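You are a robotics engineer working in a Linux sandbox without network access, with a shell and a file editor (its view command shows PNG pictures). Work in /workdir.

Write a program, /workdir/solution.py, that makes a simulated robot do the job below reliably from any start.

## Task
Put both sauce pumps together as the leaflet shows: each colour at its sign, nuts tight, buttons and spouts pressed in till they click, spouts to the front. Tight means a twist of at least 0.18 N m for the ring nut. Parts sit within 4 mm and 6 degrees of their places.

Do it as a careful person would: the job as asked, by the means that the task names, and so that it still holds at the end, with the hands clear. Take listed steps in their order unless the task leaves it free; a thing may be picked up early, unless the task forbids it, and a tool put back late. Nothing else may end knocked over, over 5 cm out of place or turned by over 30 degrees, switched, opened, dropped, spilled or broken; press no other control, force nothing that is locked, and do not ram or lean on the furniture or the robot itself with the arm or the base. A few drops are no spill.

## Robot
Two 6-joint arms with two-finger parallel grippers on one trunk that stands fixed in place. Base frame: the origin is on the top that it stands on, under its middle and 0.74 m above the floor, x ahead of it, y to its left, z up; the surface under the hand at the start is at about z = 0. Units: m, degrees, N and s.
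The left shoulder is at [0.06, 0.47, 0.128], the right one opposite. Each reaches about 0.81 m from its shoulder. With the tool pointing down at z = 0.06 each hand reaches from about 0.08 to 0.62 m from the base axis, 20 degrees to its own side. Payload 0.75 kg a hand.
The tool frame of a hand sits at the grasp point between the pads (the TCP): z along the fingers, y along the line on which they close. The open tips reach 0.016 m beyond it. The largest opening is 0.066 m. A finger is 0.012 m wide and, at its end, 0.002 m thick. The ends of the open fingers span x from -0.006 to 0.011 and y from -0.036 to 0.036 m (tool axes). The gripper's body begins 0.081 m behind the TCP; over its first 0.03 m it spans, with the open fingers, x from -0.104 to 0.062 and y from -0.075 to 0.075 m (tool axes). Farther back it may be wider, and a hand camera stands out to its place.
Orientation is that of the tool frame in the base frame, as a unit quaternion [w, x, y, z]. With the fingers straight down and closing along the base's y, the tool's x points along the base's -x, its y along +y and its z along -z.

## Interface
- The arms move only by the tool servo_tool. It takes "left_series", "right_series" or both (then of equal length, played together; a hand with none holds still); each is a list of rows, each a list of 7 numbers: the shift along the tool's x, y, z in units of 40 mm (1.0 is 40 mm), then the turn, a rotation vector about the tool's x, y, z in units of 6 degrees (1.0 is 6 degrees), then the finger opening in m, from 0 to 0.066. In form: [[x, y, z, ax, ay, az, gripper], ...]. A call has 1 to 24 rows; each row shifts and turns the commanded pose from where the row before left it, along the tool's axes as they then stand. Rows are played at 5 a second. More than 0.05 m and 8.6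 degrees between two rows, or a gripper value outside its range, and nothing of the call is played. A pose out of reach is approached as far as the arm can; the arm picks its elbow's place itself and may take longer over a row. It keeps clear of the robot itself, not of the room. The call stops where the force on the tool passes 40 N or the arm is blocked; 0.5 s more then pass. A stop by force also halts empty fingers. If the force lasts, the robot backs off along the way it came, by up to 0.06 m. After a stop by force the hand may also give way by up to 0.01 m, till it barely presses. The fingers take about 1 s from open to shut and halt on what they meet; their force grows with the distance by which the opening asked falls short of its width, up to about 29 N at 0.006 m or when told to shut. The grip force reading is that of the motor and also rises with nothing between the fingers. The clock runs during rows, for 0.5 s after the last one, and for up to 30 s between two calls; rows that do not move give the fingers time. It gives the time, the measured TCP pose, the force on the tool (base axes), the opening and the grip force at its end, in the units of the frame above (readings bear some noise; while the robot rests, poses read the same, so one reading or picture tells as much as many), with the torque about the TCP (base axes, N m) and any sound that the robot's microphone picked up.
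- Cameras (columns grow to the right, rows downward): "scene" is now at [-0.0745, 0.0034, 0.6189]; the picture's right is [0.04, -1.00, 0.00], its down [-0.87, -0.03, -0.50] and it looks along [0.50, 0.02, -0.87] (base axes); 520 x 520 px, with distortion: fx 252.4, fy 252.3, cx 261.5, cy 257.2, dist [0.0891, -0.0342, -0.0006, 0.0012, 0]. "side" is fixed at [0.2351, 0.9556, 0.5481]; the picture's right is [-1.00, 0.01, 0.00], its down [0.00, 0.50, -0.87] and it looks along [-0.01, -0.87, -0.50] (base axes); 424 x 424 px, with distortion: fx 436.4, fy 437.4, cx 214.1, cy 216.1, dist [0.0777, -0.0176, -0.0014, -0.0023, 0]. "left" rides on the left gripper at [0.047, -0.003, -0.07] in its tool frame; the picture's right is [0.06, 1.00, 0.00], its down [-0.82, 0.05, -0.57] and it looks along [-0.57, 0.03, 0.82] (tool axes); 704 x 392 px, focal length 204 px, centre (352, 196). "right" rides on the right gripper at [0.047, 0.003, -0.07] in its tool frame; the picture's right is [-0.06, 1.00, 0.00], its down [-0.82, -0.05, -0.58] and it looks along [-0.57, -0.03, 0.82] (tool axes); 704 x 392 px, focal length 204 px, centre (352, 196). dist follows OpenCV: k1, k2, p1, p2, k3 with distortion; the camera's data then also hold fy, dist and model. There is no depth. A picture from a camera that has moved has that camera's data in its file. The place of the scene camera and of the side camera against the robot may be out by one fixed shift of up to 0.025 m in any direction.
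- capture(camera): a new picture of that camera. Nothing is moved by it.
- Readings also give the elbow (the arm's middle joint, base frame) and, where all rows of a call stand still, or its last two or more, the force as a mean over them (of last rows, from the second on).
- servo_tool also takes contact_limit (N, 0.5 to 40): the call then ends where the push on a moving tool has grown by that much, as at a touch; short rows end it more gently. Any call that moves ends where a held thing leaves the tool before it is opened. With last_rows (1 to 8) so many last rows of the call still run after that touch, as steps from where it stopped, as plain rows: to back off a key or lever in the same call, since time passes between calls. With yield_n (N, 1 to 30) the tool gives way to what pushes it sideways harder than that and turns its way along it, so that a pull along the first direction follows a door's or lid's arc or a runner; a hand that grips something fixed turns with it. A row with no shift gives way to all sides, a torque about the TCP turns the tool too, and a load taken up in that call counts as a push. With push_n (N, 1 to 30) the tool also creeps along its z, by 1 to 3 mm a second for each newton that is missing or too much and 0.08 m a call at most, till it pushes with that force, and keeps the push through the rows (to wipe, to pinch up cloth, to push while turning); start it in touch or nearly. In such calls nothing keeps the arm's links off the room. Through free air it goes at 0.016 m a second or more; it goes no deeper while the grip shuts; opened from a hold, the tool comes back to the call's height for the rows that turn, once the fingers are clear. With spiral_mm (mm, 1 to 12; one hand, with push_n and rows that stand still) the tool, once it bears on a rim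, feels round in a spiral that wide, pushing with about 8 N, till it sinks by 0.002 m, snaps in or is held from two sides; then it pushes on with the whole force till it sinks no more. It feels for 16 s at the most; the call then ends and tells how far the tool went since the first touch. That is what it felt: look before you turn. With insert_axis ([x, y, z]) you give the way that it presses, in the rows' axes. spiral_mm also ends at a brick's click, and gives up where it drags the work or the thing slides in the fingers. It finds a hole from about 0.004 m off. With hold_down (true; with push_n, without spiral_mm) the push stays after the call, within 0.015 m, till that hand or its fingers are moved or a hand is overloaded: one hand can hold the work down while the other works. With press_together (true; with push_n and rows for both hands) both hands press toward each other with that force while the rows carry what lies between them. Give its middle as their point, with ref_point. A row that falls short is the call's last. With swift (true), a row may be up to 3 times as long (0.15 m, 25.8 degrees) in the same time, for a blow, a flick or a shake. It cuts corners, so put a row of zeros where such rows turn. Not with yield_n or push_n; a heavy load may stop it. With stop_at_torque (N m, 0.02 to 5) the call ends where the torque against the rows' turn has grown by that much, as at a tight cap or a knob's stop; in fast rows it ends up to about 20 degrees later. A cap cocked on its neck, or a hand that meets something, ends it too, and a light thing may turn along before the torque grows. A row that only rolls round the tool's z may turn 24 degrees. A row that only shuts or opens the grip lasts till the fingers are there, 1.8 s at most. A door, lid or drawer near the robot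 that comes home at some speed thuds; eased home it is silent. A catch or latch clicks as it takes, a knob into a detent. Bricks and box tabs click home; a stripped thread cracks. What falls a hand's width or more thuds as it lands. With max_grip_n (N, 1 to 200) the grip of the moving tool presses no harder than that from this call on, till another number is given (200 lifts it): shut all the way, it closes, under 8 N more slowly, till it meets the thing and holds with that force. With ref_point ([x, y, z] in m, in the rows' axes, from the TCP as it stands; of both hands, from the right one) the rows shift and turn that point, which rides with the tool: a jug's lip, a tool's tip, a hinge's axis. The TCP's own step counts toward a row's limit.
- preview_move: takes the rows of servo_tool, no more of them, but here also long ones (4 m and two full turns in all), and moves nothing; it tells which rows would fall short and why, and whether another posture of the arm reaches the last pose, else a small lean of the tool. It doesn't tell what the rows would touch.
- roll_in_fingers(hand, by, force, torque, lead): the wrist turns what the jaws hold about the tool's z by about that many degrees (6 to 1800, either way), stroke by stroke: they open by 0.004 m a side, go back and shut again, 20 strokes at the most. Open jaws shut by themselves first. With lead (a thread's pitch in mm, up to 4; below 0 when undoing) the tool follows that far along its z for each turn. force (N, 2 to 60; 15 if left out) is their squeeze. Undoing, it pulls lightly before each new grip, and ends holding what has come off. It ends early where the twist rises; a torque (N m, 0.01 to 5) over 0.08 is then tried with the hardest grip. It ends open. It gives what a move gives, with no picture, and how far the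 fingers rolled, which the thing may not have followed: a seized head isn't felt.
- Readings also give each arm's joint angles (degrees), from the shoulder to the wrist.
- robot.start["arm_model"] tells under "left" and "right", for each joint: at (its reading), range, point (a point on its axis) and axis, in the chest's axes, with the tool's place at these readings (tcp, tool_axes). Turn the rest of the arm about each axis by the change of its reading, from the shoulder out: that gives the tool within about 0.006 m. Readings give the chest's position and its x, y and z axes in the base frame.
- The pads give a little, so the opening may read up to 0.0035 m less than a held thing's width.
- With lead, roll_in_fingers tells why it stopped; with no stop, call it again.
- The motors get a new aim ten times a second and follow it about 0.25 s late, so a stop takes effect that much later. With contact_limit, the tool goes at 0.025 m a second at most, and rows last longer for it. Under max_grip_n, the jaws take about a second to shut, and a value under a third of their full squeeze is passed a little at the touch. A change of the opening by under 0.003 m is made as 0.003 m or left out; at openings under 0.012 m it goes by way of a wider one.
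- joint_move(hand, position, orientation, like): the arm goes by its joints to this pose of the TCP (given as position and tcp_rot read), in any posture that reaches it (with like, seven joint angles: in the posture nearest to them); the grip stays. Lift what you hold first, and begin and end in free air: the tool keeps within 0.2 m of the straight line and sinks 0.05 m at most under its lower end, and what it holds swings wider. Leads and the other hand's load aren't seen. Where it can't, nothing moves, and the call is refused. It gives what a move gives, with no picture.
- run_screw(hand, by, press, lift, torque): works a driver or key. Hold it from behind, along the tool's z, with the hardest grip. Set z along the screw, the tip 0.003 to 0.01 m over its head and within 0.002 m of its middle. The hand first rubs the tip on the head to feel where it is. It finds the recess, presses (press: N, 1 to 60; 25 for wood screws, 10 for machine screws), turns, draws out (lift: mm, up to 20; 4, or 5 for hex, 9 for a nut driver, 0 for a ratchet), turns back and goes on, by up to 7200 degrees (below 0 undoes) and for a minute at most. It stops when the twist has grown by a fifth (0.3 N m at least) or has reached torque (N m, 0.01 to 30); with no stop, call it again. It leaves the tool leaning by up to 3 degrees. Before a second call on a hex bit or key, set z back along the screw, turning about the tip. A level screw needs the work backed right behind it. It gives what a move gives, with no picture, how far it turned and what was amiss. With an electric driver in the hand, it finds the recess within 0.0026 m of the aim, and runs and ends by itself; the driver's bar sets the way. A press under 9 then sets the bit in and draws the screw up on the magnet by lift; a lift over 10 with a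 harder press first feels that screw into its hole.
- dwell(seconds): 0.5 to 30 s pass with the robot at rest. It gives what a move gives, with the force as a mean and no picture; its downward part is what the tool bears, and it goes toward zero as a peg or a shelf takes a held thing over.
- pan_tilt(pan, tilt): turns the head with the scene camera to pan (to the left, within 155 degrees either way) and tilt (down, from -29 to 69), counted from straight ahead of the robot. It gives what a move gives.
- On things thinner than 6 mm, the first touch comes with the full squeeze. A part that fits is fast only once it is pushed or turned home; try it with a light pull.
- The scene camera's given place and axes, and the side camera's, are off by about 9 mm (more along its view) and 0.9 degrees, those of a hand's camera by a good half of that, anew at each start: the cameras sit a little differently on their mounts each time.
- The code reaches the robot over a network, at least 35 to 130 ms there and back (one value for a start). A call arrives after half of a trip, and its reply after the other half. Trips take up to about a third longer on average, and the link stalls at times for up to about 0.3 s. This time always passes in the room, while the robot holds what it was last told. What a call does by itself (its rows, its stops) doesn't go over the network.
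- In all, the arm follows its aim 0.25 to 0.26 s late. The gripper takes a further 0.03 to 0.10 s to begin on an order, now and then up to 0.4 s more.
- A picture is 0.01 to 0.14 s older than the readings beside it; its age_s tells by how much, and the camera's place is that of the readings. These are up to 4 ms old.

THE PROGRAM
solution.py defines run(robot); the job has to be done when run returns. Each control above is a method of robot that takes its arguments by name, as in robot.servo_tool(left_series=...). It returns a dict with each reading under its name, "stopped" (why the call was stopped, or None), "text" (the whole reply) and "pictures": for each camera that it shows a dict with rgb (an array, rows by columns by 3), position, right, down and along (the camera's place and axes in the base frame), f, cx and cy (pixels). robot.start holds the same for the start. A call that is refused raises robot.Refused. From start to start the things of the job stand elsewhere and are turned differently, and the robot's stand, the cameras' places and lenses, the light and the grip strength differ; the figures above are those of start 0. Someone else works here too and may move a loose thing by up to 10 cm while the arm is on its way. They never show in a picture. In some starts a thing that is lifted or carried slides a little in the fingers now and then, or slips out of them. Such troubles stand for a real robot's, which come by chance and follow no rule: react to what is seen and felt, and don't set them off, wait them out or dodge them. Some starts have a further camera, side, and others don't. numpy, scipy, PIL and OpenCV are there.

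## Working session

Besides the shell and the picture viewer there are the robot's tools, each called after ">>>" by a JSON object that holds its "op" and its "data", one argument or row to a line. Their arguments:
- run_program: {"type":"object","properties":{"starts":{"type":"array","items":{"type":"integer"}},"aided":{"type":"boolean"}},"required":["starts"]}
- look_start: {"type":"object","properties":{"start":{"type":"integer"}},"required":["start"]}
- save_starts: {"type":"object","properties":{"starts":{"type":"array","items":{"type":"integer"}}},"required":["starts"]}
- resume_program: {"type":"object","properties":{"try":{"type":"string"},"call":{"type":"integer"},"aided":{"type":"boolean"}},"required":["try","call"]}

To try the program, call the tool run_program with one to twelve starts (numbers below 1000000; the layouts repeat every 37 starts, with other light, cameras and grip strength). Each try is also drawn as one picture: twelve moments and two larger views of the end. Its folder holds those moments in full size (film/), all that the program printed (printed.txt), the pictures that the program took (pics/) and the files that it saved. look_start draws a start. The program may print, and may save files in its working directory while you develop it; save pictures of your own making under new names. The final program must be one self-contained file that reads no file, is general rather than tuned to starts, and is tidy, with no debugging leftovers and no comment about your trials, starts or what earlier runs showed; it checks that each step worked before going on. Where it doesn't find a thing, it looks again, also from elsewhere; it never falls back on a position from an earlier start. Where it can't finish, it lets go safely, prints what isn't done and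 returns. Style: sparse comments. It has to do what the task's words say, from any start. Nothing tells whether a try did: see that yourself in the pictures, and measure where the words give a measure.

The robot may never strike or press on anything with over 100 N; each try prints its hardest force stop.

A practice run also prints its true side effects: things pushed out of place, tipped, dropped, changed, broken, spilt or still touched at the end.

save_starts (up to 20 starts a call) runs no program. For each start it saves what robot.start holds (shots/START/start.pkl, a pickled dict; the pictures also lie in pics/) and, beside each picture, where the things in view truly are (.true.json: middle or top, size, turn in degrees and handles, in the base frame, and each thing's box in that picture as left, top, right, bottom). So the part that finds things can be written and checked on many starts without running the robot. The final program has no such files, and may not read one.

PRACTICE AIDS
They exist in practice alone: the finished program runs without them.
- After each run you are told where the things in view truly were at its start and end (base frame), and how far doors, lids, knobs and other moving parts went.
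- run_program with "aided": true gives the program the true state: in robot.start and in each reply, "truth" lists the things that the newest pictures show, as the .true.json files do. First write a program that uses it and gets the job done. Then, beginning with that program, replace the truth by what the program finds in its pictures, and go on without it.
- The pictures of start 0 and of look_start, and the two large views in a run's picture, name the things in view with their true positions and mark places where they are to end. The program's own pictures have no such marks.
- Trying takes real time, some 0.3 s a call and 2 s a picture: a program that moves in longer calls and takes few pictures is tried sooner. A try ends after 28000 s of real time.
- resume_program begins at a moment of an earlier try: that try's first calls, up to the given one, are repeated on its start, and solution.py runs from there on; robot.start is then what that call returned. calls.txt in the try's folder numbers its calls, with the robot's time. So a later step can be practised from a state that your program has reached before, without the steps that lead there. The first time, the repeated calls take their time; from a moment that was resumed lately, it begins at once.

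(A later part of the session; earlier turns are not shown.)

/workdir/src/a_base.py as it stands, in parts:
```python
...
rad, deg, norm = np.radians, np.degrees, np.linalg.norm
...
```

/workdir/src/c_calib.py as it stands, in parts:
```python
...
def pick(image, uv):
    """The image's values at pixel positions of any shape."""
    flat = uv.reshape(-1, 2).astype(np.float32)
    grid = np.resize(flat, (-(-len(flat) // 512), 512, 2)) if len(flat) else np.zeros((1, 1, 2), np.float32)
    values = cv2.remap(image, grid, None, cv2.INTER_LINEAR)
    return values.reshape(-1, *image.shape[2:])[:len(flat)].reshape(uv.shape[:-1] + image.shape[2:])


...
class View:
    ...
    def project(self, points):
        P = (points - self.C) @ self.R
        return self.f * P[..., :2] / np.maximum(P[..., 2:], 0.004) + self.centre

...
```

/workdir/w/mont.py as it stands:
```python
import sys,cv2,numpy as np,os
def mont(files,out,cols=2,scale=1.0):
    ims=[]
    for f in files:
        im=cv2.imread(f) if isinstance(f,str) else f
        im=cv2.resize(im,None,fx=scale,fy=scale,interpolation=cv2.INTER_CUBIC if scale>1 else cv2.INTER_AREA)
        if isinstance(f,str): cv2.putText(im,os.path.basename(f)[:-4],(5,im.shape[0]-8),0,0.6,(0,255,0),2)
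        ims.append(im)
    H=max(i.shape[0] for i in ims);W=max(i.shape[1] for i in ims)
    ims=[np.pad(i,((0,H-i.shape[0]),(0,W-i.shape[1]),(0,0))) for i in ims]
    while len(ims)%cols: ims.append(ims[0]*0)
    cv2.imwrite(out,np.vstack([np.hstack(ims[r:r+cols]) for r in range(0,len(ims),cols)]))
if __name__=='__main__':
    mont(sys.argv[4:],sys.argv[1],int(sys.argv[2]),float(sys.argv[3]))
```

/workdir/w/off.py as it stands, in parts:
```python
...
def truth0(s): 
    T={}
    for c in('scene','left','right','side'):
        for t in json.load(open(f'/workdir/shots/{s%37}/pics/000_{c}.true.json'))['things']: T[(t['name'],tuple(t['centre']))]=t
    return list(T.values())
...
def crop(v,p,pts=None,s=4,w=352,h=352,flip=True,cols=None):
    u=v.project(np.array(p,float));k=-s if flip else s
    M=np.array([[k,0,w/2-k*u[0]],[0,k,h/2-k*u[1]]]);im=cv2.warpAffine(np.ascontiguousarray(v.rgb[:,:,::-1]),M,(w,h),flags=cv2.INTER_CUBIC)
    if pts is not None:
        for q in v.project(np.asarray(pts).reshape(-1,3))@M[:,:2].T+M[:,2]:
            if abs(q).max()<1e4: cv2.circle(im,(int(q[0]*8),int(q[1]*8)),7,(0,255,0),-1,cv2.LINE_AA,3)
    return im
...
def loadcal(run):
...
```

```bash
cd /workdir && cat src/d_arm.py && cat w/build.sh && cat w/dev.py 2>/dev/null || cat src/dev.py; cat w/off.py; cat w/e_survey.py
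```

```text
# ---------------------------------------------------------------- arms

FRICTION_LAG = rad([0.15, 0.95, 0.55, 0.2, 0.3, 0.2])


class Arm:
    """One arm, moved in true coordinates; the joints' sag and friction are allowed for."""

    def __init__(self, rig, name):
        self.rig, self.name, self.side = rig, name, SIDE[name]
        self.errors = np.zeros(12)
        self.trim = np.zeros((2, 6))
        self.opening = OPEN
        self.aim = None

    def reading(self, key):
        return np.array(self.rig.reply[f'{self.name}_{key}'], float)

    def told_pose(self):
        return self.reading('position'), Rotation.from_quat(np.roll(self.reading('tcp_rot'), -1)).as_matrix()

    def told_joints(self):
        """The joint readings, sharpened by the finer reading of the TCP."""
        q = rad(self.reading('joint angles')[[0, 1, 3, 4, 5, 6]])
        (p, R), (p0, R0) = self.told_pose(), forward(self.side, q)[:2]
        J = self.jacobian(q)
        A = np.vstack([J[:3] * 8, J[3:], np.eye(6)])
        return q + np.linalg.lstsq(A, np.r_[(p - p0) * 8, turn_of(R @ R0.T), np.zeros(6)], rcond=None)[0]

    def jacobian(self, q):
        p0, R0 = forward(self.side, q)[:2]
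        moved = [forward(self.side, q + d)[:2] for d in 1e-6 * np.eye(6)]
        return np.array([np.r_[p - p0, turn_of(R @ R0.T)] for p, R in moved]).T / 1e-6

    @property
    def q(self):
        return self.told_joints() + self.errors[:6]

    @property
    def pose(self):
        return forward(self.side, self.q)[:2]

    @property
    def width(self):
        return float(self.reading('grip_width'))

    def sag(self, q):
        upper, fore, hand = np.sin([q[1] + 0.196, q[1] + q[2], q[1] + q[2] + q[4]])
        return rad([0, 1.05 * upper + 0.76 * fore + 0.3 * hand, 0.42 * fore + 0.3 * hand, 0, 0, 0])

    def command(self, q, way):
        """What the motors have to be told to bring the joints to q, moving the given ways."""
        trim = self.trim.mean(0) + way * (self.trim[1] - self.trim[0]) / 2
        return q - self.errors[:6] - self.sag(q) + way * FRICTION_LAG + trim

    def anchor(self):
        """Makes the commanded pose known. For free air only."""
        q = self.command(self.q, 0)
        self.aim = forward(self.side, q)[:2]
        self.rig.call('joint_move', hand=self.name, position=self.aim[0].tolist(),
                      orientation=np.roll(Rotation.from_matrix(self.aim[1]).as_quat(), 1).tolist(),
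                      like=np.insert(deg(q), 2, 0).tolist())

    def rows(self, commands):
        rows = []
        for q in commands:
            (p0, R0), (p1, R1) = self.aim, forward(self.side, q)[:2]
            w = turn_of(R0.T @ R1)
            n = int(max(norm(p1 - p0) / 0.048, norm(w) / rad(8.4))) + 1
            for k in range(n):
                shift = (R0 @ turn(w * k / n)).T @ (p1 - p0) / n
                rows.append([*(shift / 0.04).tolist(), *(deg(w) / n / 6).tolist(), float(self.opening)])
            self.aim = p1, R1
        return rows

    def play(self, commands, **options):
        rows = self.rows(commands)
        for i in range(0, len(rows), 24):
            stopped = self.rig.call('servo_tool', **{self.name + '_series': rows[i:i + 24]}, **options)['stopped']
            if stopped:
                self.aim = self.told_pose()
                return stopped
        return None

    def follow(self, path, **options):
        """Moves through joint positions, one a row, and comes to rest with the joints unloaded."""
        path = np.array(path)
        steps = np.diff(np.vstack([self.q, path]), axis=0)
        way, ways = np.zeros(6), []
        for step in steps:
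            way = np.where(np.abs(step) > rad(0.03), np.sign(step), way)
            ways.append(way)
        commands = [self.command(q, w) for q, w in zip(path, ways)]
        stopped = self.play(commands + [commands[-1]] * 2 + [self.command(path[-1], 0)], **options)
        if stopped:
            return stopped
        miss = np.clip(path[-1] - self.q, -rad(0.6), rad(0.6))
        for k, sign in enumerate((-1, 1)):
            self.trim[k] += miss * np.where(way == sign, 0.7, 0.3) * (np.abs(steps[-4:].sum(0)) > rad(0.3))
        self.trim = np.clip(self.trim, -rad(1.2), rad(1.2))
        return None

    def sweep(self, q, speed=0.04):
        """A straight path through joint space, easing in and out."""
        q0 = self.q
        ends = [forward(self.side, q0 + (q - q0) * s)[:2] for s in np.linspace(0, 1, 6)]
        rows = sum(max(norm(b[0] - a[0]) / speed, norm(turn_of(a[1].T @ b[1])) / (speed * 3.3))
                   for a, b in zip(ends, ends[1:]))
        return [q0 + (q - q0) * s for s in eased(rows)]

    def line(self, p, R, speed=0.01):
        p0, R0 = self.pose
        w = turn_of(R @ R0.T)
        path = [inverse(self.side, p0 + (p - p0) * s, turn(w * s) @ R0)
                for s in eased(max(norm(p - p0) / speed, norm(w) / (speed * 4)))]
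        if any(q is None for q in path):
            raise Trouble('out of reach')
        return path

    def look(self):
        picture = self.rig.call('capture', camera=self.name)['pictures'][self.name]
        view = View(picture, self.side, self.told_joints(), self.width)
        view.C, view.R = view.placed(self.errors)
        return view


def eased(rows):
    """Shares of a way for about so many rows, with shorter ones at both ends."""
    steps = np.r_[0.5, np.ones(int(np.ceil(max(rows - 1.3, 0)))), 0.5, 0.3] if rows > 1 else np.ones(1)
    return np.cumsum(steps) / steps.sum()


class Rig:
    def __init__(self, robot):
        self.robot, self.reply = robot, robot.start
        self.arms = [Arm(self, name) for name in SIDE]
        self.sounds = ''

    def call(self, tool, **arguments):
        reply = getattr(self.robot, tool)(**arguments)
        if 'clock' in reply:
            self.reply = reply
        return reply


# x, y, z of the TCP, then yaw, pitch and lean of the left hand; the right one mirrors them.
SURVEY = [(0.30, 0.20, 0.30, -10, 15, 0), (0.46, 0.17, 0.24, -65, 5, 12), (0.37, 0.12, 0.25, -50, 10, 12),
          (0.25, 0.07, 0.25, -25, 10, -12), (0.15, 0.15, 0.25, -85, -5, 0), (0.19, 0.24, 0.25, -150, -5, 0),
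          (0.12, 0.22, 0.22, -10, 5, 20), (0.25, 0.19, 0.21, -70, 38, 15),
          (0.30, 0.25, 0.26, -115, 0, -10), (0.28, 0.30, 0.21, -50, -15, 0), (0.39, 0.27, 0.23, 15, -5, -18),
          (0.33, 0.33, 0.22, -25, 35, -20), (0.41, 0.42, 0.24, -20, 0, 15), (0.38, 0.53, 0.24, 35, 0, 0),
          (0.32, 0.36, 0.27, 75, -5, 10), (0.19, 0.34, 0.23, 25, 0, -10), (0.27, 0.47, 0.25, 0, -12, 0)]
REST = rad([0, -30, 110, 0, 100, 0])


def survey_joints(side):
    return [inverse(side, np.array([x, side * y, z]), hand_down(side * yaw, pitch, side * lean))
            for x, y, z, yaw, pitch, lean in SURVEY]


#!/bin/bash
# build.sh exp.py -> dev solution
cd /workdir; cat src/*.py w/dev.py $1 > solution.py
cat >> solution.py <<'X'
def run(robot):
    try: main(robot)
    except Exception:
        dbg(_tb.format_exc());print(_tb.format_exc()[-1200:])
    finally: dev_save()
X
python3 -m py_compile solution.py
# ---- development harness
import pickle as _pk, time as _tm, traceback as _tb
np.set_printoptions(precision=2,suppress=True,linewidth=200)
DEV={'calls':[],'views':[],'notes':[]}
_logf=open('dbg.txt','w')
def dbg(*a):
    print(f"[{len(DEV['calls'])}]",*a,file=_logf,flush=True)
_call0=Rig.call
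def _call(self,tool,**k):
    r=_call0(self,tool,**k)
    DEV['calls'].append((tool,k,{a:b for a,b in r.items() if a not in('pictures','text')}))
    if r.get('stopped'): dbg('  STOP',tool,r['stopped'][:150])
    ex={a:b for a,b in r.items() if a not in self.robot.start and a not in('taken',) and 'joints allow' not in a}
    if ex: dbg('  EXTRA',ex)
    return r
Rig.call=_call
_look0=Arm.look
def _look(self,*a,**k):
    v=_look0(self,*a,**k);v.n=len(DEV['views']);v.call=len(DEV['calls']);v.truth=DEV['calls'][-1][2].get('truth');DEV['views'].append(v)
    return v
Arm.look=_look
def dev_save():
    DEV['views']=[{a:b for a,b in v.__dict__.items() if a in('side','q','opening','f','centre','size','told','C','R','n','call','truth','tag','hand')} for v in DEV['views']]
    _pk.dump(DEV,open('log.pkl','wb'))
# offline helpers: exec(open('w/off.py').read())
import glob,os,pickle,time,json,sys
for _f in sorted(glob.glob('/workdir/src/*.py')): exec(compile(open(_f).read(),_f,'exec'))
np.set_printoptions(precision=2,suppress=True,linewidth=200)
sys.path.insert(0,'/workdir/w')
from mont import mont
def load(run,lazy=False):
    if not os.path.isdir(run): run=sorted(glob.glob('/workdir/runs/'+run))[-1]
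    D=pickle.load(open(run+'/log.pkl','rb'))
    files=[f for f in glob.glob(run+'/pics/*.png') if not os.path.basename(f).startswith('000_') and ('left' in f[-10:] or 'right' in f[-10:])]
    files.sort(key=lambda f:int(os.path.basename(f).split('_')[0]))
    files=files[len(files)-len(D['views']):]
    V=[]
    for f,d in zip(files,D['views']):
        v=View.__new__(View);v.__dict__.update(d);v.file=f
        if not lazy: v.rgb=cv2.imread(f)[:,:,::-1].copy()
        V.append(v)
        if not lazy and not hasattr(v,'free'):
            if not hasattr(v,'hand') or getattr(v,'tag','')=='grip': v.other=getattr(v,'hand',None);v.hand=forward(v.side,v.q)[:2];C,R=v.C,v.R;v.C,v.R=v.told;v.free=v.free_mask(8);v.C,v.R=C,R
            else: v.free=v.free_mask(2)
    D['run']=run
    return D,V
def draw(v,pts,s=1,im=None,col=(0,255,0),line=False):
    if im is None: im=cv2.resize(v.rgb[:,:,::-1],None,fx=s,fy=s,interpolation=cv2.INTER_CUBIC)
    uv=(v.project(np.asarray(pts).reshape(-1,3))+0.5)*s-0.5
    for u in uv:
        if abs(u).max()<1e4: cv2.circle(im,(int(u[0]*8),int(u[1]*8)),6,col,-1,cv2.LINE_AA,3)
    return im
def truth0(s): 
    T={}
    for c in('scene','left','right','side'):
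        for t in json.load(open(f'/workdir/shots/{s%37}/pics/000_{c}.true.json'))['things']: T[(t['name'],tuple(t['centre']))]=t
    return list(T.values())
def samp(im,uv):
    uv=uv.astype(np.float32);return cv2.remap(im,uv[...,0].reshape(len(uv),-1),uv[...,1].reshape(len(uv),-1),cv2.INTER_CUBIC,borderMode=cv2.BORDER_REPLICATE)
def fitcirc(VV,c,r,half=None,rng=(5,3,2,1.5,1.5),sign=0,fix=None,verbose=True):
    """half: 'near'/'far' to use only part; sign: +1 brighter outside"""
    x=np.r_[c,r].astype(float);a=np.linspace(0,2*np.pi,72,endpoint=False);e=np.c_[np.cos(a),np.sin(a),0*a]
    for k in rng:
        obs=[]
        for v in VV:
            if not hasattr(v,'fl'): v.fl=cv2.GaussianBlur(v.rgb.astype(np.float32),(0,0),0.6)
            P=x[:3]+x[3]*e;u=v.project(P);t=unit(v.project(P+1e-4*np.c_[-e[:,1],e[:,0],0*a])-u);n=np.c_[t[:,1],-t[:,0]]
            n*=np.sign(((v.project(P+1e-4*e)-u)*n).sum(1))[:,None]
            s=np.arange(-k-.5,k+.6,0.25);pr=samp(v.fl,u[:,None]+s[None,:,None]*n[:,None])
            g=pr[:,4:]-pr[:,:-4];s=s[2:-2]
            g=norm(g,axis=2) if sign==0 else sign*g.sum(2)
            j=g.argmax(1);ok=(j>0)&(j<len(s)-1)&(g.max(1)>4)&(u[:,1]>3)&(u[:,1]<170)&(u[:,0]>3)&(u[:,0]<700)
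            d=(e*unit(v.C-P)).sum(1)
            if half=='near': ok&=d>0.1
            if half=='far': ok&=d<-0.1
            obs.append((v,e[ok],u[ok]+s[j[ok],None]*n[ok],n[ok]))
        def res(y):
            return np.r_[np.concatenate([((v.project(y[:3]+y[3]*ee)-u)*n).sum(1) for v,ee,u,n in obs]),[] if fix is None else [(y[i]-val)*1e5 for i,val in fix.items()]]
        o=least_squares(res,x,loss='cauchy',f_scale=0.4,x_scale=1e-3);x=o.x
    if verbose: print('c',x[:3]*1000,'D %.2f'%(x[3]*2000),'n',len(o.fun),'mad %.2f'%np.median(abs(o.fun)))
    return x
def circ(c,r,n=48):
    a=np.linspace(0,2*np.pi,n,endpoint=False);return np.array(c)+r*np.c_[np.cos(a),np.sin(a),0*a]
def crop(v,p,pts=None,s=4,w=352,h=352,flip=True,cols=None):
    u=v.project(np.array(p,float));k=-s if flip else s
    M=np.array([[k,0,w/2-k*u[0]],[0,k,h/2-k*u[1]]]);im=cv2.warpAffine(np.ascontiguousarray(v.rgb[:,:,::-1]),M,(w,h),flags=cv2.INTER_CUBIC)
    if pts is not None:
        for q in v.project(np.asarray(pts).reshape(-1,3))@M[:,:2].T+M[:,2]:
            if abs(q).max()<1e4: cv2.circle(im,(int(q[0]*8),int(q[1]*8)),7,(0,255,0),-1,cv2.LINE_AA,3)
    return im
def ortho(v,z,x0,x1,y0,y1,res=0.001,A=np.eye(3),c=np.zeros(3)):
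    X,Y=np.meshgrid(np.arange(x0,x1,res),np.arange(y1,y0,-res));P=np.dstack([X,Y,0*X])@A.T+np.r_[c[:2],z]
    u=v.project(P).astype(np.float32);return cv2.remap(np.ascontiguousarray(v.rgb[:,:,::-1]),u[...,0],u[...,1],cv2.INTER_LINEAR)
def loadba(run):
    D,V=load(run);E,CR=pickle.load(open(D['run']+'/ba.pkl','rb'));D['E2']=E
    for v,(C,R) in zip(V,CR): v.C,v.R=C,R
    return D,V
def rzmap(VV,c,rmax,z0,z1,res=0.00025):
    rs=np.arange(0.001,rmax,res);zs=np.arange(z1,z0,-res);a=np.linspace(0,2*np.pi,48,endpoint=False);e=np.c_[np.cos(a),np.sin(a),0*a]
    S=np.zeros((len(zs),len(rs)));N=S*0+1e-9
    for v in VV:
        g=cv2.GaussianBlur(np.sqrt(v.rgb.astype(np.float32)),(0,0),0.6)
        gx,gy=cv2.Sobel(g,-1,1,0,ksize=1),cv2.Sobel(g,-1,0,1,ksize=1)
        for ee in e:
            P=np.r_[c[:2],0]+rs[None,:,None]*ee+zs[:,None,None]*UP
            u=v.project(P);t=unit(v.project(P+1e-4*np.cross(UP,ee))-u);u=u.astype(np.float32)
            X,Y=(cv2.remap(k,u[...,0],u[...,1],cv2.INTER_CUBIC) for k in (gx,gy))
            n=norm(X*t[...,1:]-Y*t[...,:1],axis=2);al=norm(X*t[...,:1]+Y*t[...,1:],axis=2)
            ok=(u[...,1]>2)&(u[...,1]<150)
            S+=ok*np.sqrt(np.maximum(n-2*al,0));N+=ok
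    return S/N,rs,zs
def showrz(S,rs,zs,zref=0,k=3):
    pk=(S==ndimage.maximum_filter(S,7))&(S>0.45*S.max());o=sorted([(round(S[i,j],2),round(rs[j]*1000,1),round((zs[i]-zref)*1000,1)) for i,j in zip(*np.nonzero(pk))])[::-1][:12]
    print(' '.join(f'(r{r} z{z} {s})' for s,r,z in o))
    im=cv2.applyColorMap((S/S.max()*255).astype(np.uint8),cv2.COLORMAP_INFERNO);im=cv2.resize(im,None,fx=k,fy=k)
    res=rs[1]-rs[0]
    for r in range(5,int(rs[-1]*1000),5): cv2.putText(im,str(r),(int((r/1000-rs[0])/res*k)-6,12),0,.4,(255,255,255));cv2.line(im,(int((r/1000-rs[0])/res*k),0),(int((r/1000-rs[0])/res*k),5000),(90,90,90))
    for z in range(-50,200,10):
        y=int((zs[0]-zref-z/1000)/res*k);cv2.line(im,(0,y),(5000,y),(90,90,90));cv2.putText(im,str(z),(0,y),0,.4,(255,255,255))
    return im
def vplane(v,c,d,s0,s1,z0,z1,k=5,grid=True):
    S,Z=np.meshgrid(np.arange(s0,s1,1/k),np.arange(z1,z0,-1/k));P=np.array(c)+S[...,None]*np.array(d)/1000+Z[...,None]*UP/1000
    u=v.project(P).astype(np.float32);im=cv2.remap(np.ascontiguousarray(v.rgb[:,:,::-1]),u[...,0],u[...,1],cv2.INTER_CUBIC)
    if grid:
      for s in range(-200,200,10):
        for z in range(-200,200,10): cv2.circle(im,(int((s-s0)*k),int((z1-z)*k)),2 if s==0 or z==0 else 1,(0,255,0),-1)
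    return im

def loadcal(run):
    D,V=load(run);f=D['run']+'/cal.pkl'
    if not os.path.exists(f):
        S=[v for v in V if not hasattr(v,'tag')][:34]
        for v in S: v.place(np.zeros(15))
        pickle.dump(calibrate(S,match_features(S)),open(f,'wb'))
    D['E'],D['X']=pickle.load(open(f,'rb'))
    for v in V: v.place(D['E'][v.side])
    D['start']=int(D['run'].split('start')[-1]);return D,V
def main(robot):
    rig=Rig(robot)
    for a in rig.arms: a.anchor();a.follow(a.sweep(REST))
    for a in rig.arms:
        for q in survey_joints(a.side):
            a.follow(a.sweep(q));a.trim*=0;a.look()
        a.follow(a.sweep(REST))
```

```bash
cd /workdir && cat w/mont.py w/cover.py w/tab.py; cat shots/0/pics/000_scene.true.json | head -c 3500; ls runs
```

```text
import sys,cv2,numpy as np,os
def mont(files,out,cols=2,scale=1.0):
    ims=[]
    for f in files:
        im=cv2.imread(f) if isinstance(f,str) else f
        im=cv2.resize(im,None,fx=scale,fy=scale,interpolation=cv2.INTER_CUBIC if scale>1 else cv2.INTER_AREA)
        if isinstance(f,str): cv2.putText(im,os.path.basename(f)[:-4],(5,im.shape[0]-8),0,0.6,(0,255,0),2)
        ims.append(im)
    H=max(i.shape[0] for i in ims);W=max(i.shape[1] for i in ims)
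    ims=[np.pad(i,((0,H-i.shape[0]),(0,W-i.shape[1]),(0,0))) for i in ims]
    while len(ims)%cols: ims.append(ims[0]*0)
    cv2.imwrite(out,np.vstack([np.hstack(ims[r:r+cols]) for r in range(0,len(ims),cols)]))
if __name__=='__main__':
    mont(sys.argv[4:],sys.argv[1],int(sys.argv[2]),float(sys.argv[3]))
exec(open('/workdir/w/off.py').read())
_m=np.full((392,704),255,np.uint8)
cv2.fillPoly(_m,[np.array([[0,195],[280,145],[300,180],[215,392],[0,392]]),np.array([[704,195],[425,145],[405,180],[490,392],[704,392]])],0)
def cam(side,p,R):
    M=ry(-rad(35.1))@rz(rad(90-3.45*side));return p+R@[.0472,-.0029*side,-.0697],R@M
X,Y=np.meshgrid(np.arange(.62,-.05,-.01),np.arange(.68,-.68,-.01),indexing='ij');P=np.dstack([X,Y,0*X+.01]).reshape(-1,3)
ST=[[t for t in truth0(s) if t['name']=='sauce stand'][0] for s in range(37)]
def vis(side,s):
    x,y,z,yaw,pitch,lean=s;C,R=cam(side,np.array([x,side*y,z]),hand_down(side*yaw,pitch,side*lean))
    Q=(P-C)@R;u=(204*Q[:,:2]/np.maximum(Q[:,2:],1e-3)+[352,196]).astype(int)
    ok=(u[:,0]>8)&(u[:,0]<696)&(u[:,1]>8)&(u[:,1]<384);ok[ok]=_m[u[ok,1],u[ok,0]]>0
    return C,ok*(norm(P-C,axis=1)<.45)
def hid(C,t):
    A=rz(rad(t['yaw']));c=np.r_[t['centre'][:2],.0625];o=(P-c)@A;d=(C-c)@A-o;h=np.array([.127,.072,.0625])
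    a,b=(-h-o)/d,(h-o)/d;return np.maximum(np.minimum(a,b).max(1),0)<np.maximum(a,b).min(1)
def report(S):
    W=[vis(sd,s) for sd in(1,-1) for s in S];ims=[]
    for t in [None]+[ST[i] for i in (5,8,19,34,0)]:
        n=sum(w*(1 if t is None else ~hid(C,t)) for C,w in W).reshape(X.shape)
        im=cv2.applyColorMap(np.uint8(np.minimum(n,8)*31),cv2.COLORMAP_JET);im[n==0]=0;im=cv2.resize(im,None,fx=5,fy=5,interpolation=0)
        for s in range(37):
            for k in truth0(s):
                if 'ball' in k['name'] or 'spring' in k['name'] or 'barrel' in k['name']: cv2.circle(im,(int((.68-k['centre'][1])*500),int((.62-k['centre'][0])*500)),2,(255,255,255),-1)
        ims.append(im)
    mont(ims,'w/a.png',2,1)
    o=[]
    for s in range(37):
        n=sum(w*~hid(C,ST[s]) for C,w in W)
        for k in truth0(s):
            if 'ball' in k['name']: o.append((int(n[norm(P[:,:2]-k['centre'][:2],axis=1).argmin()]),s))
    print(sorted(o)[:16])
if __name__=='__main__':
    D,V=load('007_start0',True);v=V[0];p,R=forward(1,v.q)[:2];print(R.T@v.told[1],R.T@cam(1,p,R)[1])
    report(SURVEY)
import json,collections
T=collections.defaultdict(list)
for s in range(37):
    th=json.load(open(f'shots/{s}/pics/000_scene.true.json'))['things']
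    for t in th:
        side='' if t['name']=='sauce stand' else ('L' if t['centre'][1]>0 else 'R')
        T[t['name']+side].append((s,t))
for k,v in T.items():
    print('==',k,len(v))
    print('; '.join(f"{s}:{t['centre'][0]*1000:.0f},{t['centre'][1]*1000:.0f},{t['centre'][2]*1000:.0f}"+(f" y{t['yaw']:.0f}" if 'stand' in k or 'spout' in k or 'tray' in k or t['tilt']>5 else '')+(f" T{t['tilt']}" if t['tilt']>0 and 'ball' not in k else '') for s,t in v))
{"time_s": 0.0, "things": [{"name": "sauce stand", "centre": [0.199, -0.001, 0.071], "size": [0.254, 0.144, 0.141], "yaw": -10.0, "tilt": 0, "foot_top_z": [0.0, 0.141], "box": [228, 210, 313, 333]}, {"name": "pump barrel", "centre": [0.353, 0.351, 0.054], "size": [0.038, 0.038, 0.092], "yaw": -167.0, "tilt": 0, "foot_top_z": [0.008, 0.1], "box": [133, 201, 159, 232]}, {"name": "valve ball", "centre": [0.29, 0.438, 0.016], "size": [0.016, 0.016, 0.016], "yaw": 134.0, "tilt": 0, "foot_top_z": [0.008, 0.024], "box": [112, 239, 119, 245]}, {"name": "pump spring", "centre": [0.388, 0.295, 0.033], "size": [0.026, 0.026, 0.05], "yaw": -150.0, "tilt": 0, "foot_top_z": [0.008, 0.058], "box": [166, 204, 180, 221]}, {"name": "red plunger", "centre": [0.304, -0.298, 0.04], "size": [0.026, 0.026, 0.064], "yaw": 33.0, "tilt": 0, "foot_top_z": [0.008, 0.072], "box": [375, 235, 391, 254]}, {"name": "pump barrel", "centre": [0.429, -0.121, 0.046], "size": [0.038, 0.038, 0.092], "yaw": 80.0, "tilt": 0, "foot_top_z": [0.0, 0.092], "box": [307, 189, 325, 219]}, {"name": "valve ball", "centre": [0.423, -0.391, 0.008], "size": [0.016, 0.016, 0.016], "yaw": -89.0, "tilt": 0, "foot_top_z": [0.0, 0.016], "box": [401, 215, 407, 220]}, {"name": "pump spring", "centre": [0.194, -0.383, 0.033], "size": [0.026, 0.026, 0.05], "yaw": 155.0, "tilt":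 0, "foot_top_z": [0.008, 0.058], "box": [418, 275, 441, 293]}, {"name": "yellow plunger", "centre": [0.289, 0.318, 0.04], "size": [0.026, 0.026, 0.064], "yaw": 16.0, "tilt": 0, "foot_top_z": [0.008, 0.072], "box": [150, 232, 165, 250]}, {"name": "ring nut", "centre": [0.237, 0.408, 0.022], "size": [0.052, 0.052, 0.028], "yaw": -93.0, "tilt": 0, "foot_top_z": [0.008, 0.036], "box": [105, 247, 132, 269]}, {"name": "red pump button", "centre": [0.232, 0.331, 0.022], "size": [0.038, 0.038, 0.028], "yaw": -93.0, "tilt": 0, "foot_top_z": [0.008, 0.036], "box": [139, 253, 156, 268]}, {"name": "spout", "centre": [0.322, 0.24, 0.044], "size": [0.018, 0.088, 0.073], "yaw": -93.0, "tilt": 2, "foot_top_z": [0.006, 0.081], "box": [180, 214, 195, 242]}, {"name": "ring nut", "centre": [0.225, -0.205, 0.022], "size": [0.052, 0.052, 0.028], "yaw": -87.0, "tilt": 0, "foot_top_z": [0.008, 0.036], "box": [339, 260, 362, 283]}, {"name": "yellow pump button", "centre": [0.242, -0.267, 0.022], "size": [0.038, 0.038, 0.028], "yaw": 76.0, "tilt": 0, "foot_top_z": [0.008, 0.036], "box": [366, 259, 383, 273]}, {"name": "spout", "centre": [0.328, -0.362, 0.044], "size": [0.018, 0.088, 0.073], "yaw": -87.0, "tilt": 1, "foot_top_z": [0.007, 0.081], "box": [398, 220, 420, 249]}, {"name": "grey parts tray", "centre": [0.287, 0.33, 0.015], "size": [0.24, 0.24, 0.03], "yaw": -93.0, "tilt": 0, "foot_top_z": [0.0, 0.03], "box": [94, 209, 207, 291]}]}002_start1
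004_start0
005_start0
005_start1
006_start0
007_start0
007_start28
008_start0
009_start14
009_start15
009_start19
009_start2
009_start21
009_start26
009_start29
009_start31
009_start34
009_start4
009_start5
009_start8
```

View /workdir/start0/pics/000_scene.png

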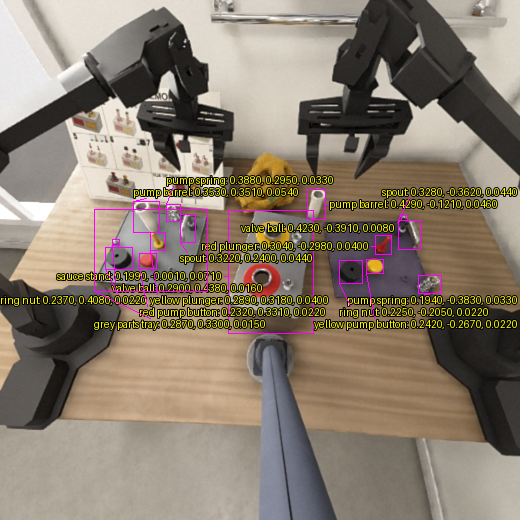

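```bash
cd /workdir && export OMP_NUM_THREADS=1 && python3 -c "
exec(open('w/off.py').read())
D,V=loadcal('009_start2')
mont([V[i].rgb[::-1,::-1,::-1].copy() for i in (0,2,9,11,20,26)],'w/a.png',2,1)
"
```

```text
(no output)
```

View /workdir/w/a.png

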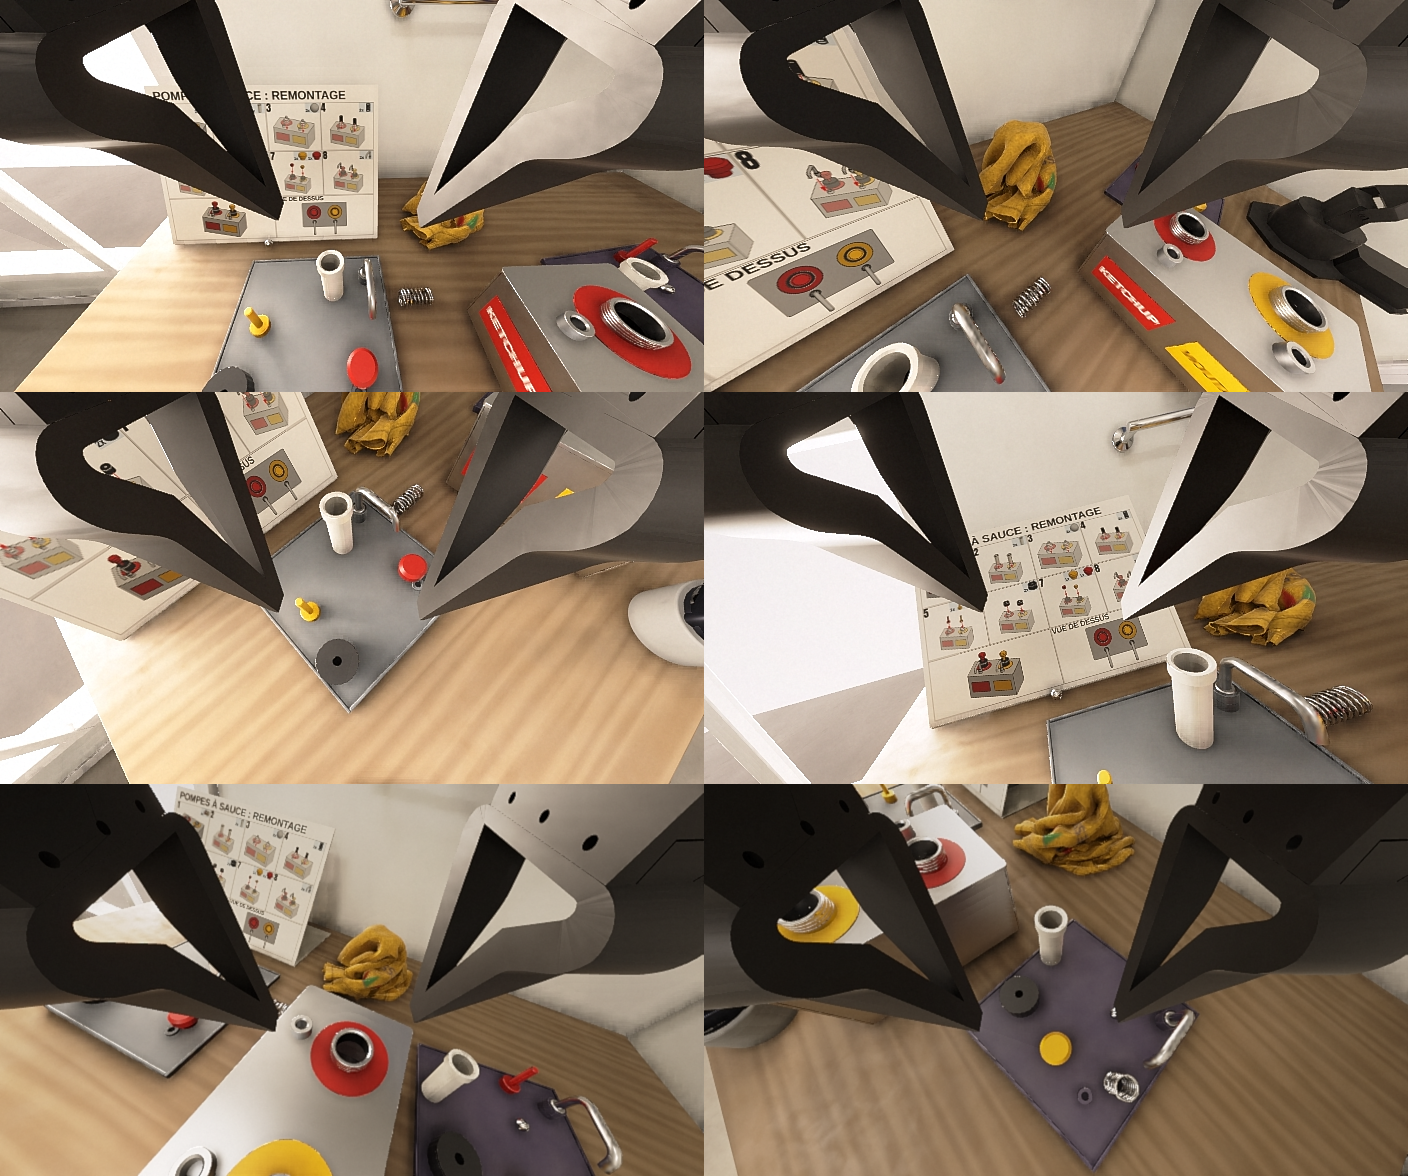

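```bash
cd /workdir && export OMP_NUM_THREADS=1 && python3 -c "
exec(open('w/off.py').read())
ims=[]
for run in ('007_start0','007_start28'):
    D,V=loadcal(run)
    print([(i,v.tag) for i,v in enumerate(V) if hasattr(v,'tag')])
    T=[t for t in truth0(D['start']) if 'spring' in t['name'] or 'ball' in t['name']]
    for t in T:
        c=np.array(t['centre'])
        W=[v for v in V if pick(v.free,v.project(c))>0 and ((c-v.C)@v.R)[2]>0.03]
        W.sort(key=lambda v:norm(v.C-c))
        for v in W[:2]+W[-2:-1]: ims.append(crop(v,c,s=(0.0025 if 'spring' in t['name'] else 0.004)*norm(v.C-c)/204*1e6*0.9,w=200,h=200))
mont(ims,'w/a.png',6,1)
"
```

```text
[(30, 'stand'), (31, 'stand'), (32, 'stand'), (33, 'stand'), (34, 'stand'), (35, 'stand'), (36, 'stand'), (37, 'pump barrel'), (38, 'pump barrel'), (39, 'pump barrel'), (40, 'pump barrel'), (41, 'valve ball'), (42, 'valve ball'), (43, 'valve ball'), (44, 'valve ball'), (45, 'pump spring'), (46, 'pump spring'), (47, 'pump spring'), (48, 'pump spring'), (49, 'yellow plunger'), (50, 'yellow plunger'), (51, 'yellow plunger'), (52, 'yellow plunger'), (53, 'ring nut'), (54, 'ring nut'), (55, 'ring nut'), (56, 'ring nut'), (57, 'red pump button'), (58, 'red pump button'), (59, 'red pump button'), (60, 'red pump button'), (61, 'spout'), (62, 'spout'), (63, 'spout'), (64, 'spout'), (65, 'stand'), (66, 'stand'), (67, 'stand'), (68, 'stand'), (69, 'stand'), (70, 'stand'), (71, 'stand'), (72, 'stand'), (73, 'red plunger'), (74, 'red plunger'), (75, 'red plunger'), (76, 'red plunger'), (77, 'pump barrel'), (78, 'pump barrel'), (79, 'pump barrel'), (80, 'pump barrel'), (81, 'valve ball'), (82, 'valve ball'), (83, 'valve ball'), (84, 'valve ball'), (85, 'pump spring'), (86, 'pump spring'), (87, 'pump spring'), (88, 'ring nut'), (89, 'ring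 nut'), (90, 'ring nut'), (91, 'ring nut'), (92, 'yellow pump button'), (93, 'yellow pump button'), (94, 'yellow pump button'), (95, 'yellow pump button'), (96, 'spout'), (97, 'spout'), (98, 'spout'), (99, 'spout'), (100, 'finger'), (101, 'finger'), (102, 'finger'), (103, 'finger'), (104, 'finger'), (105, 'finger'), (106, 'finger'), (107, 'finger'), (108, 'finger'), (109, 'finger'), (110, 'finger'), (111, 'finger')]
[(30, 'stand'), (31, 'stand'), (32, 'stand'), (33, 'stand'), (34, 'stand'), (35, 'stand'), (36, 'stand'), (37, 'pump barrel'), (38, 'pump barrel'), (39, 'pump barrel'), (40, 'pump barrel'), (41, 'valve ball'), (42, 'valve ball'), (43, 'valve ball'), (44, 'valve ball'), (45, 'pump spring'), (46, 'pump spring'), (47, 'pump spring'), (48, 'pump spring'), (49, 'yellow plunger'), (50, 'yellow plunger'), (51, 'yellow plunger'), (52, 'yellow plunger'), (53, 'ring nut'), (54, 'ring nut'), (55, 'ring nut'), (56, 'ring nut'), (57, 'red pump button'), (58, 'red pump button'), (59, 'red pump button'), (60, 'red pump button'), (61, 'spout'), (62, 'spout'), (63, 'spout'), (64, 'spout'), (65, 'stand'), (66, 'stand'), (67, 'stand'), (68, 'stand'), (69, 'stand'), (70, 'stand'), (71, 'stand'), (72, 'stand'), (73, 'red plunger'), (74, 'red plunger'), (75, 'red plunger'), (76, 'red plunger'), (77, 'pump barrel'), (78, 'pump barrel'), (79, 'pump barrel'), (80, 'pump barrel'), (81, 'valve ball'), (82, 'valve ball'), (83, 'valve ball'), (84, 'valve ball'), (85, 'pump spring'), (86, 'pump spring'), (87, 'pump spring'), (88, 'pump spring'), (89, 'ring nut'), (90, 'ring nut'), (91, 'ring nut'), (92, 'ring nut'), (93, 'yellow pump button'), (94, 'yellow pump button'), (95, 'yellow pump button'), (96, 'yellow pump button'), (97, 'spout'), (98, 'spout'), (99, 'spout'), (100, 'spout'), (101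, 'finger'), (102, 'finger'), (103, 'finger'), (104, 'finger'), (105, 'finger'), (106, 'finger'), (107, 'finger'), (108, 'finger'), (109, 'finger'), (110, 'finger'), (111, 'finger'), (112, 'finger')]
```

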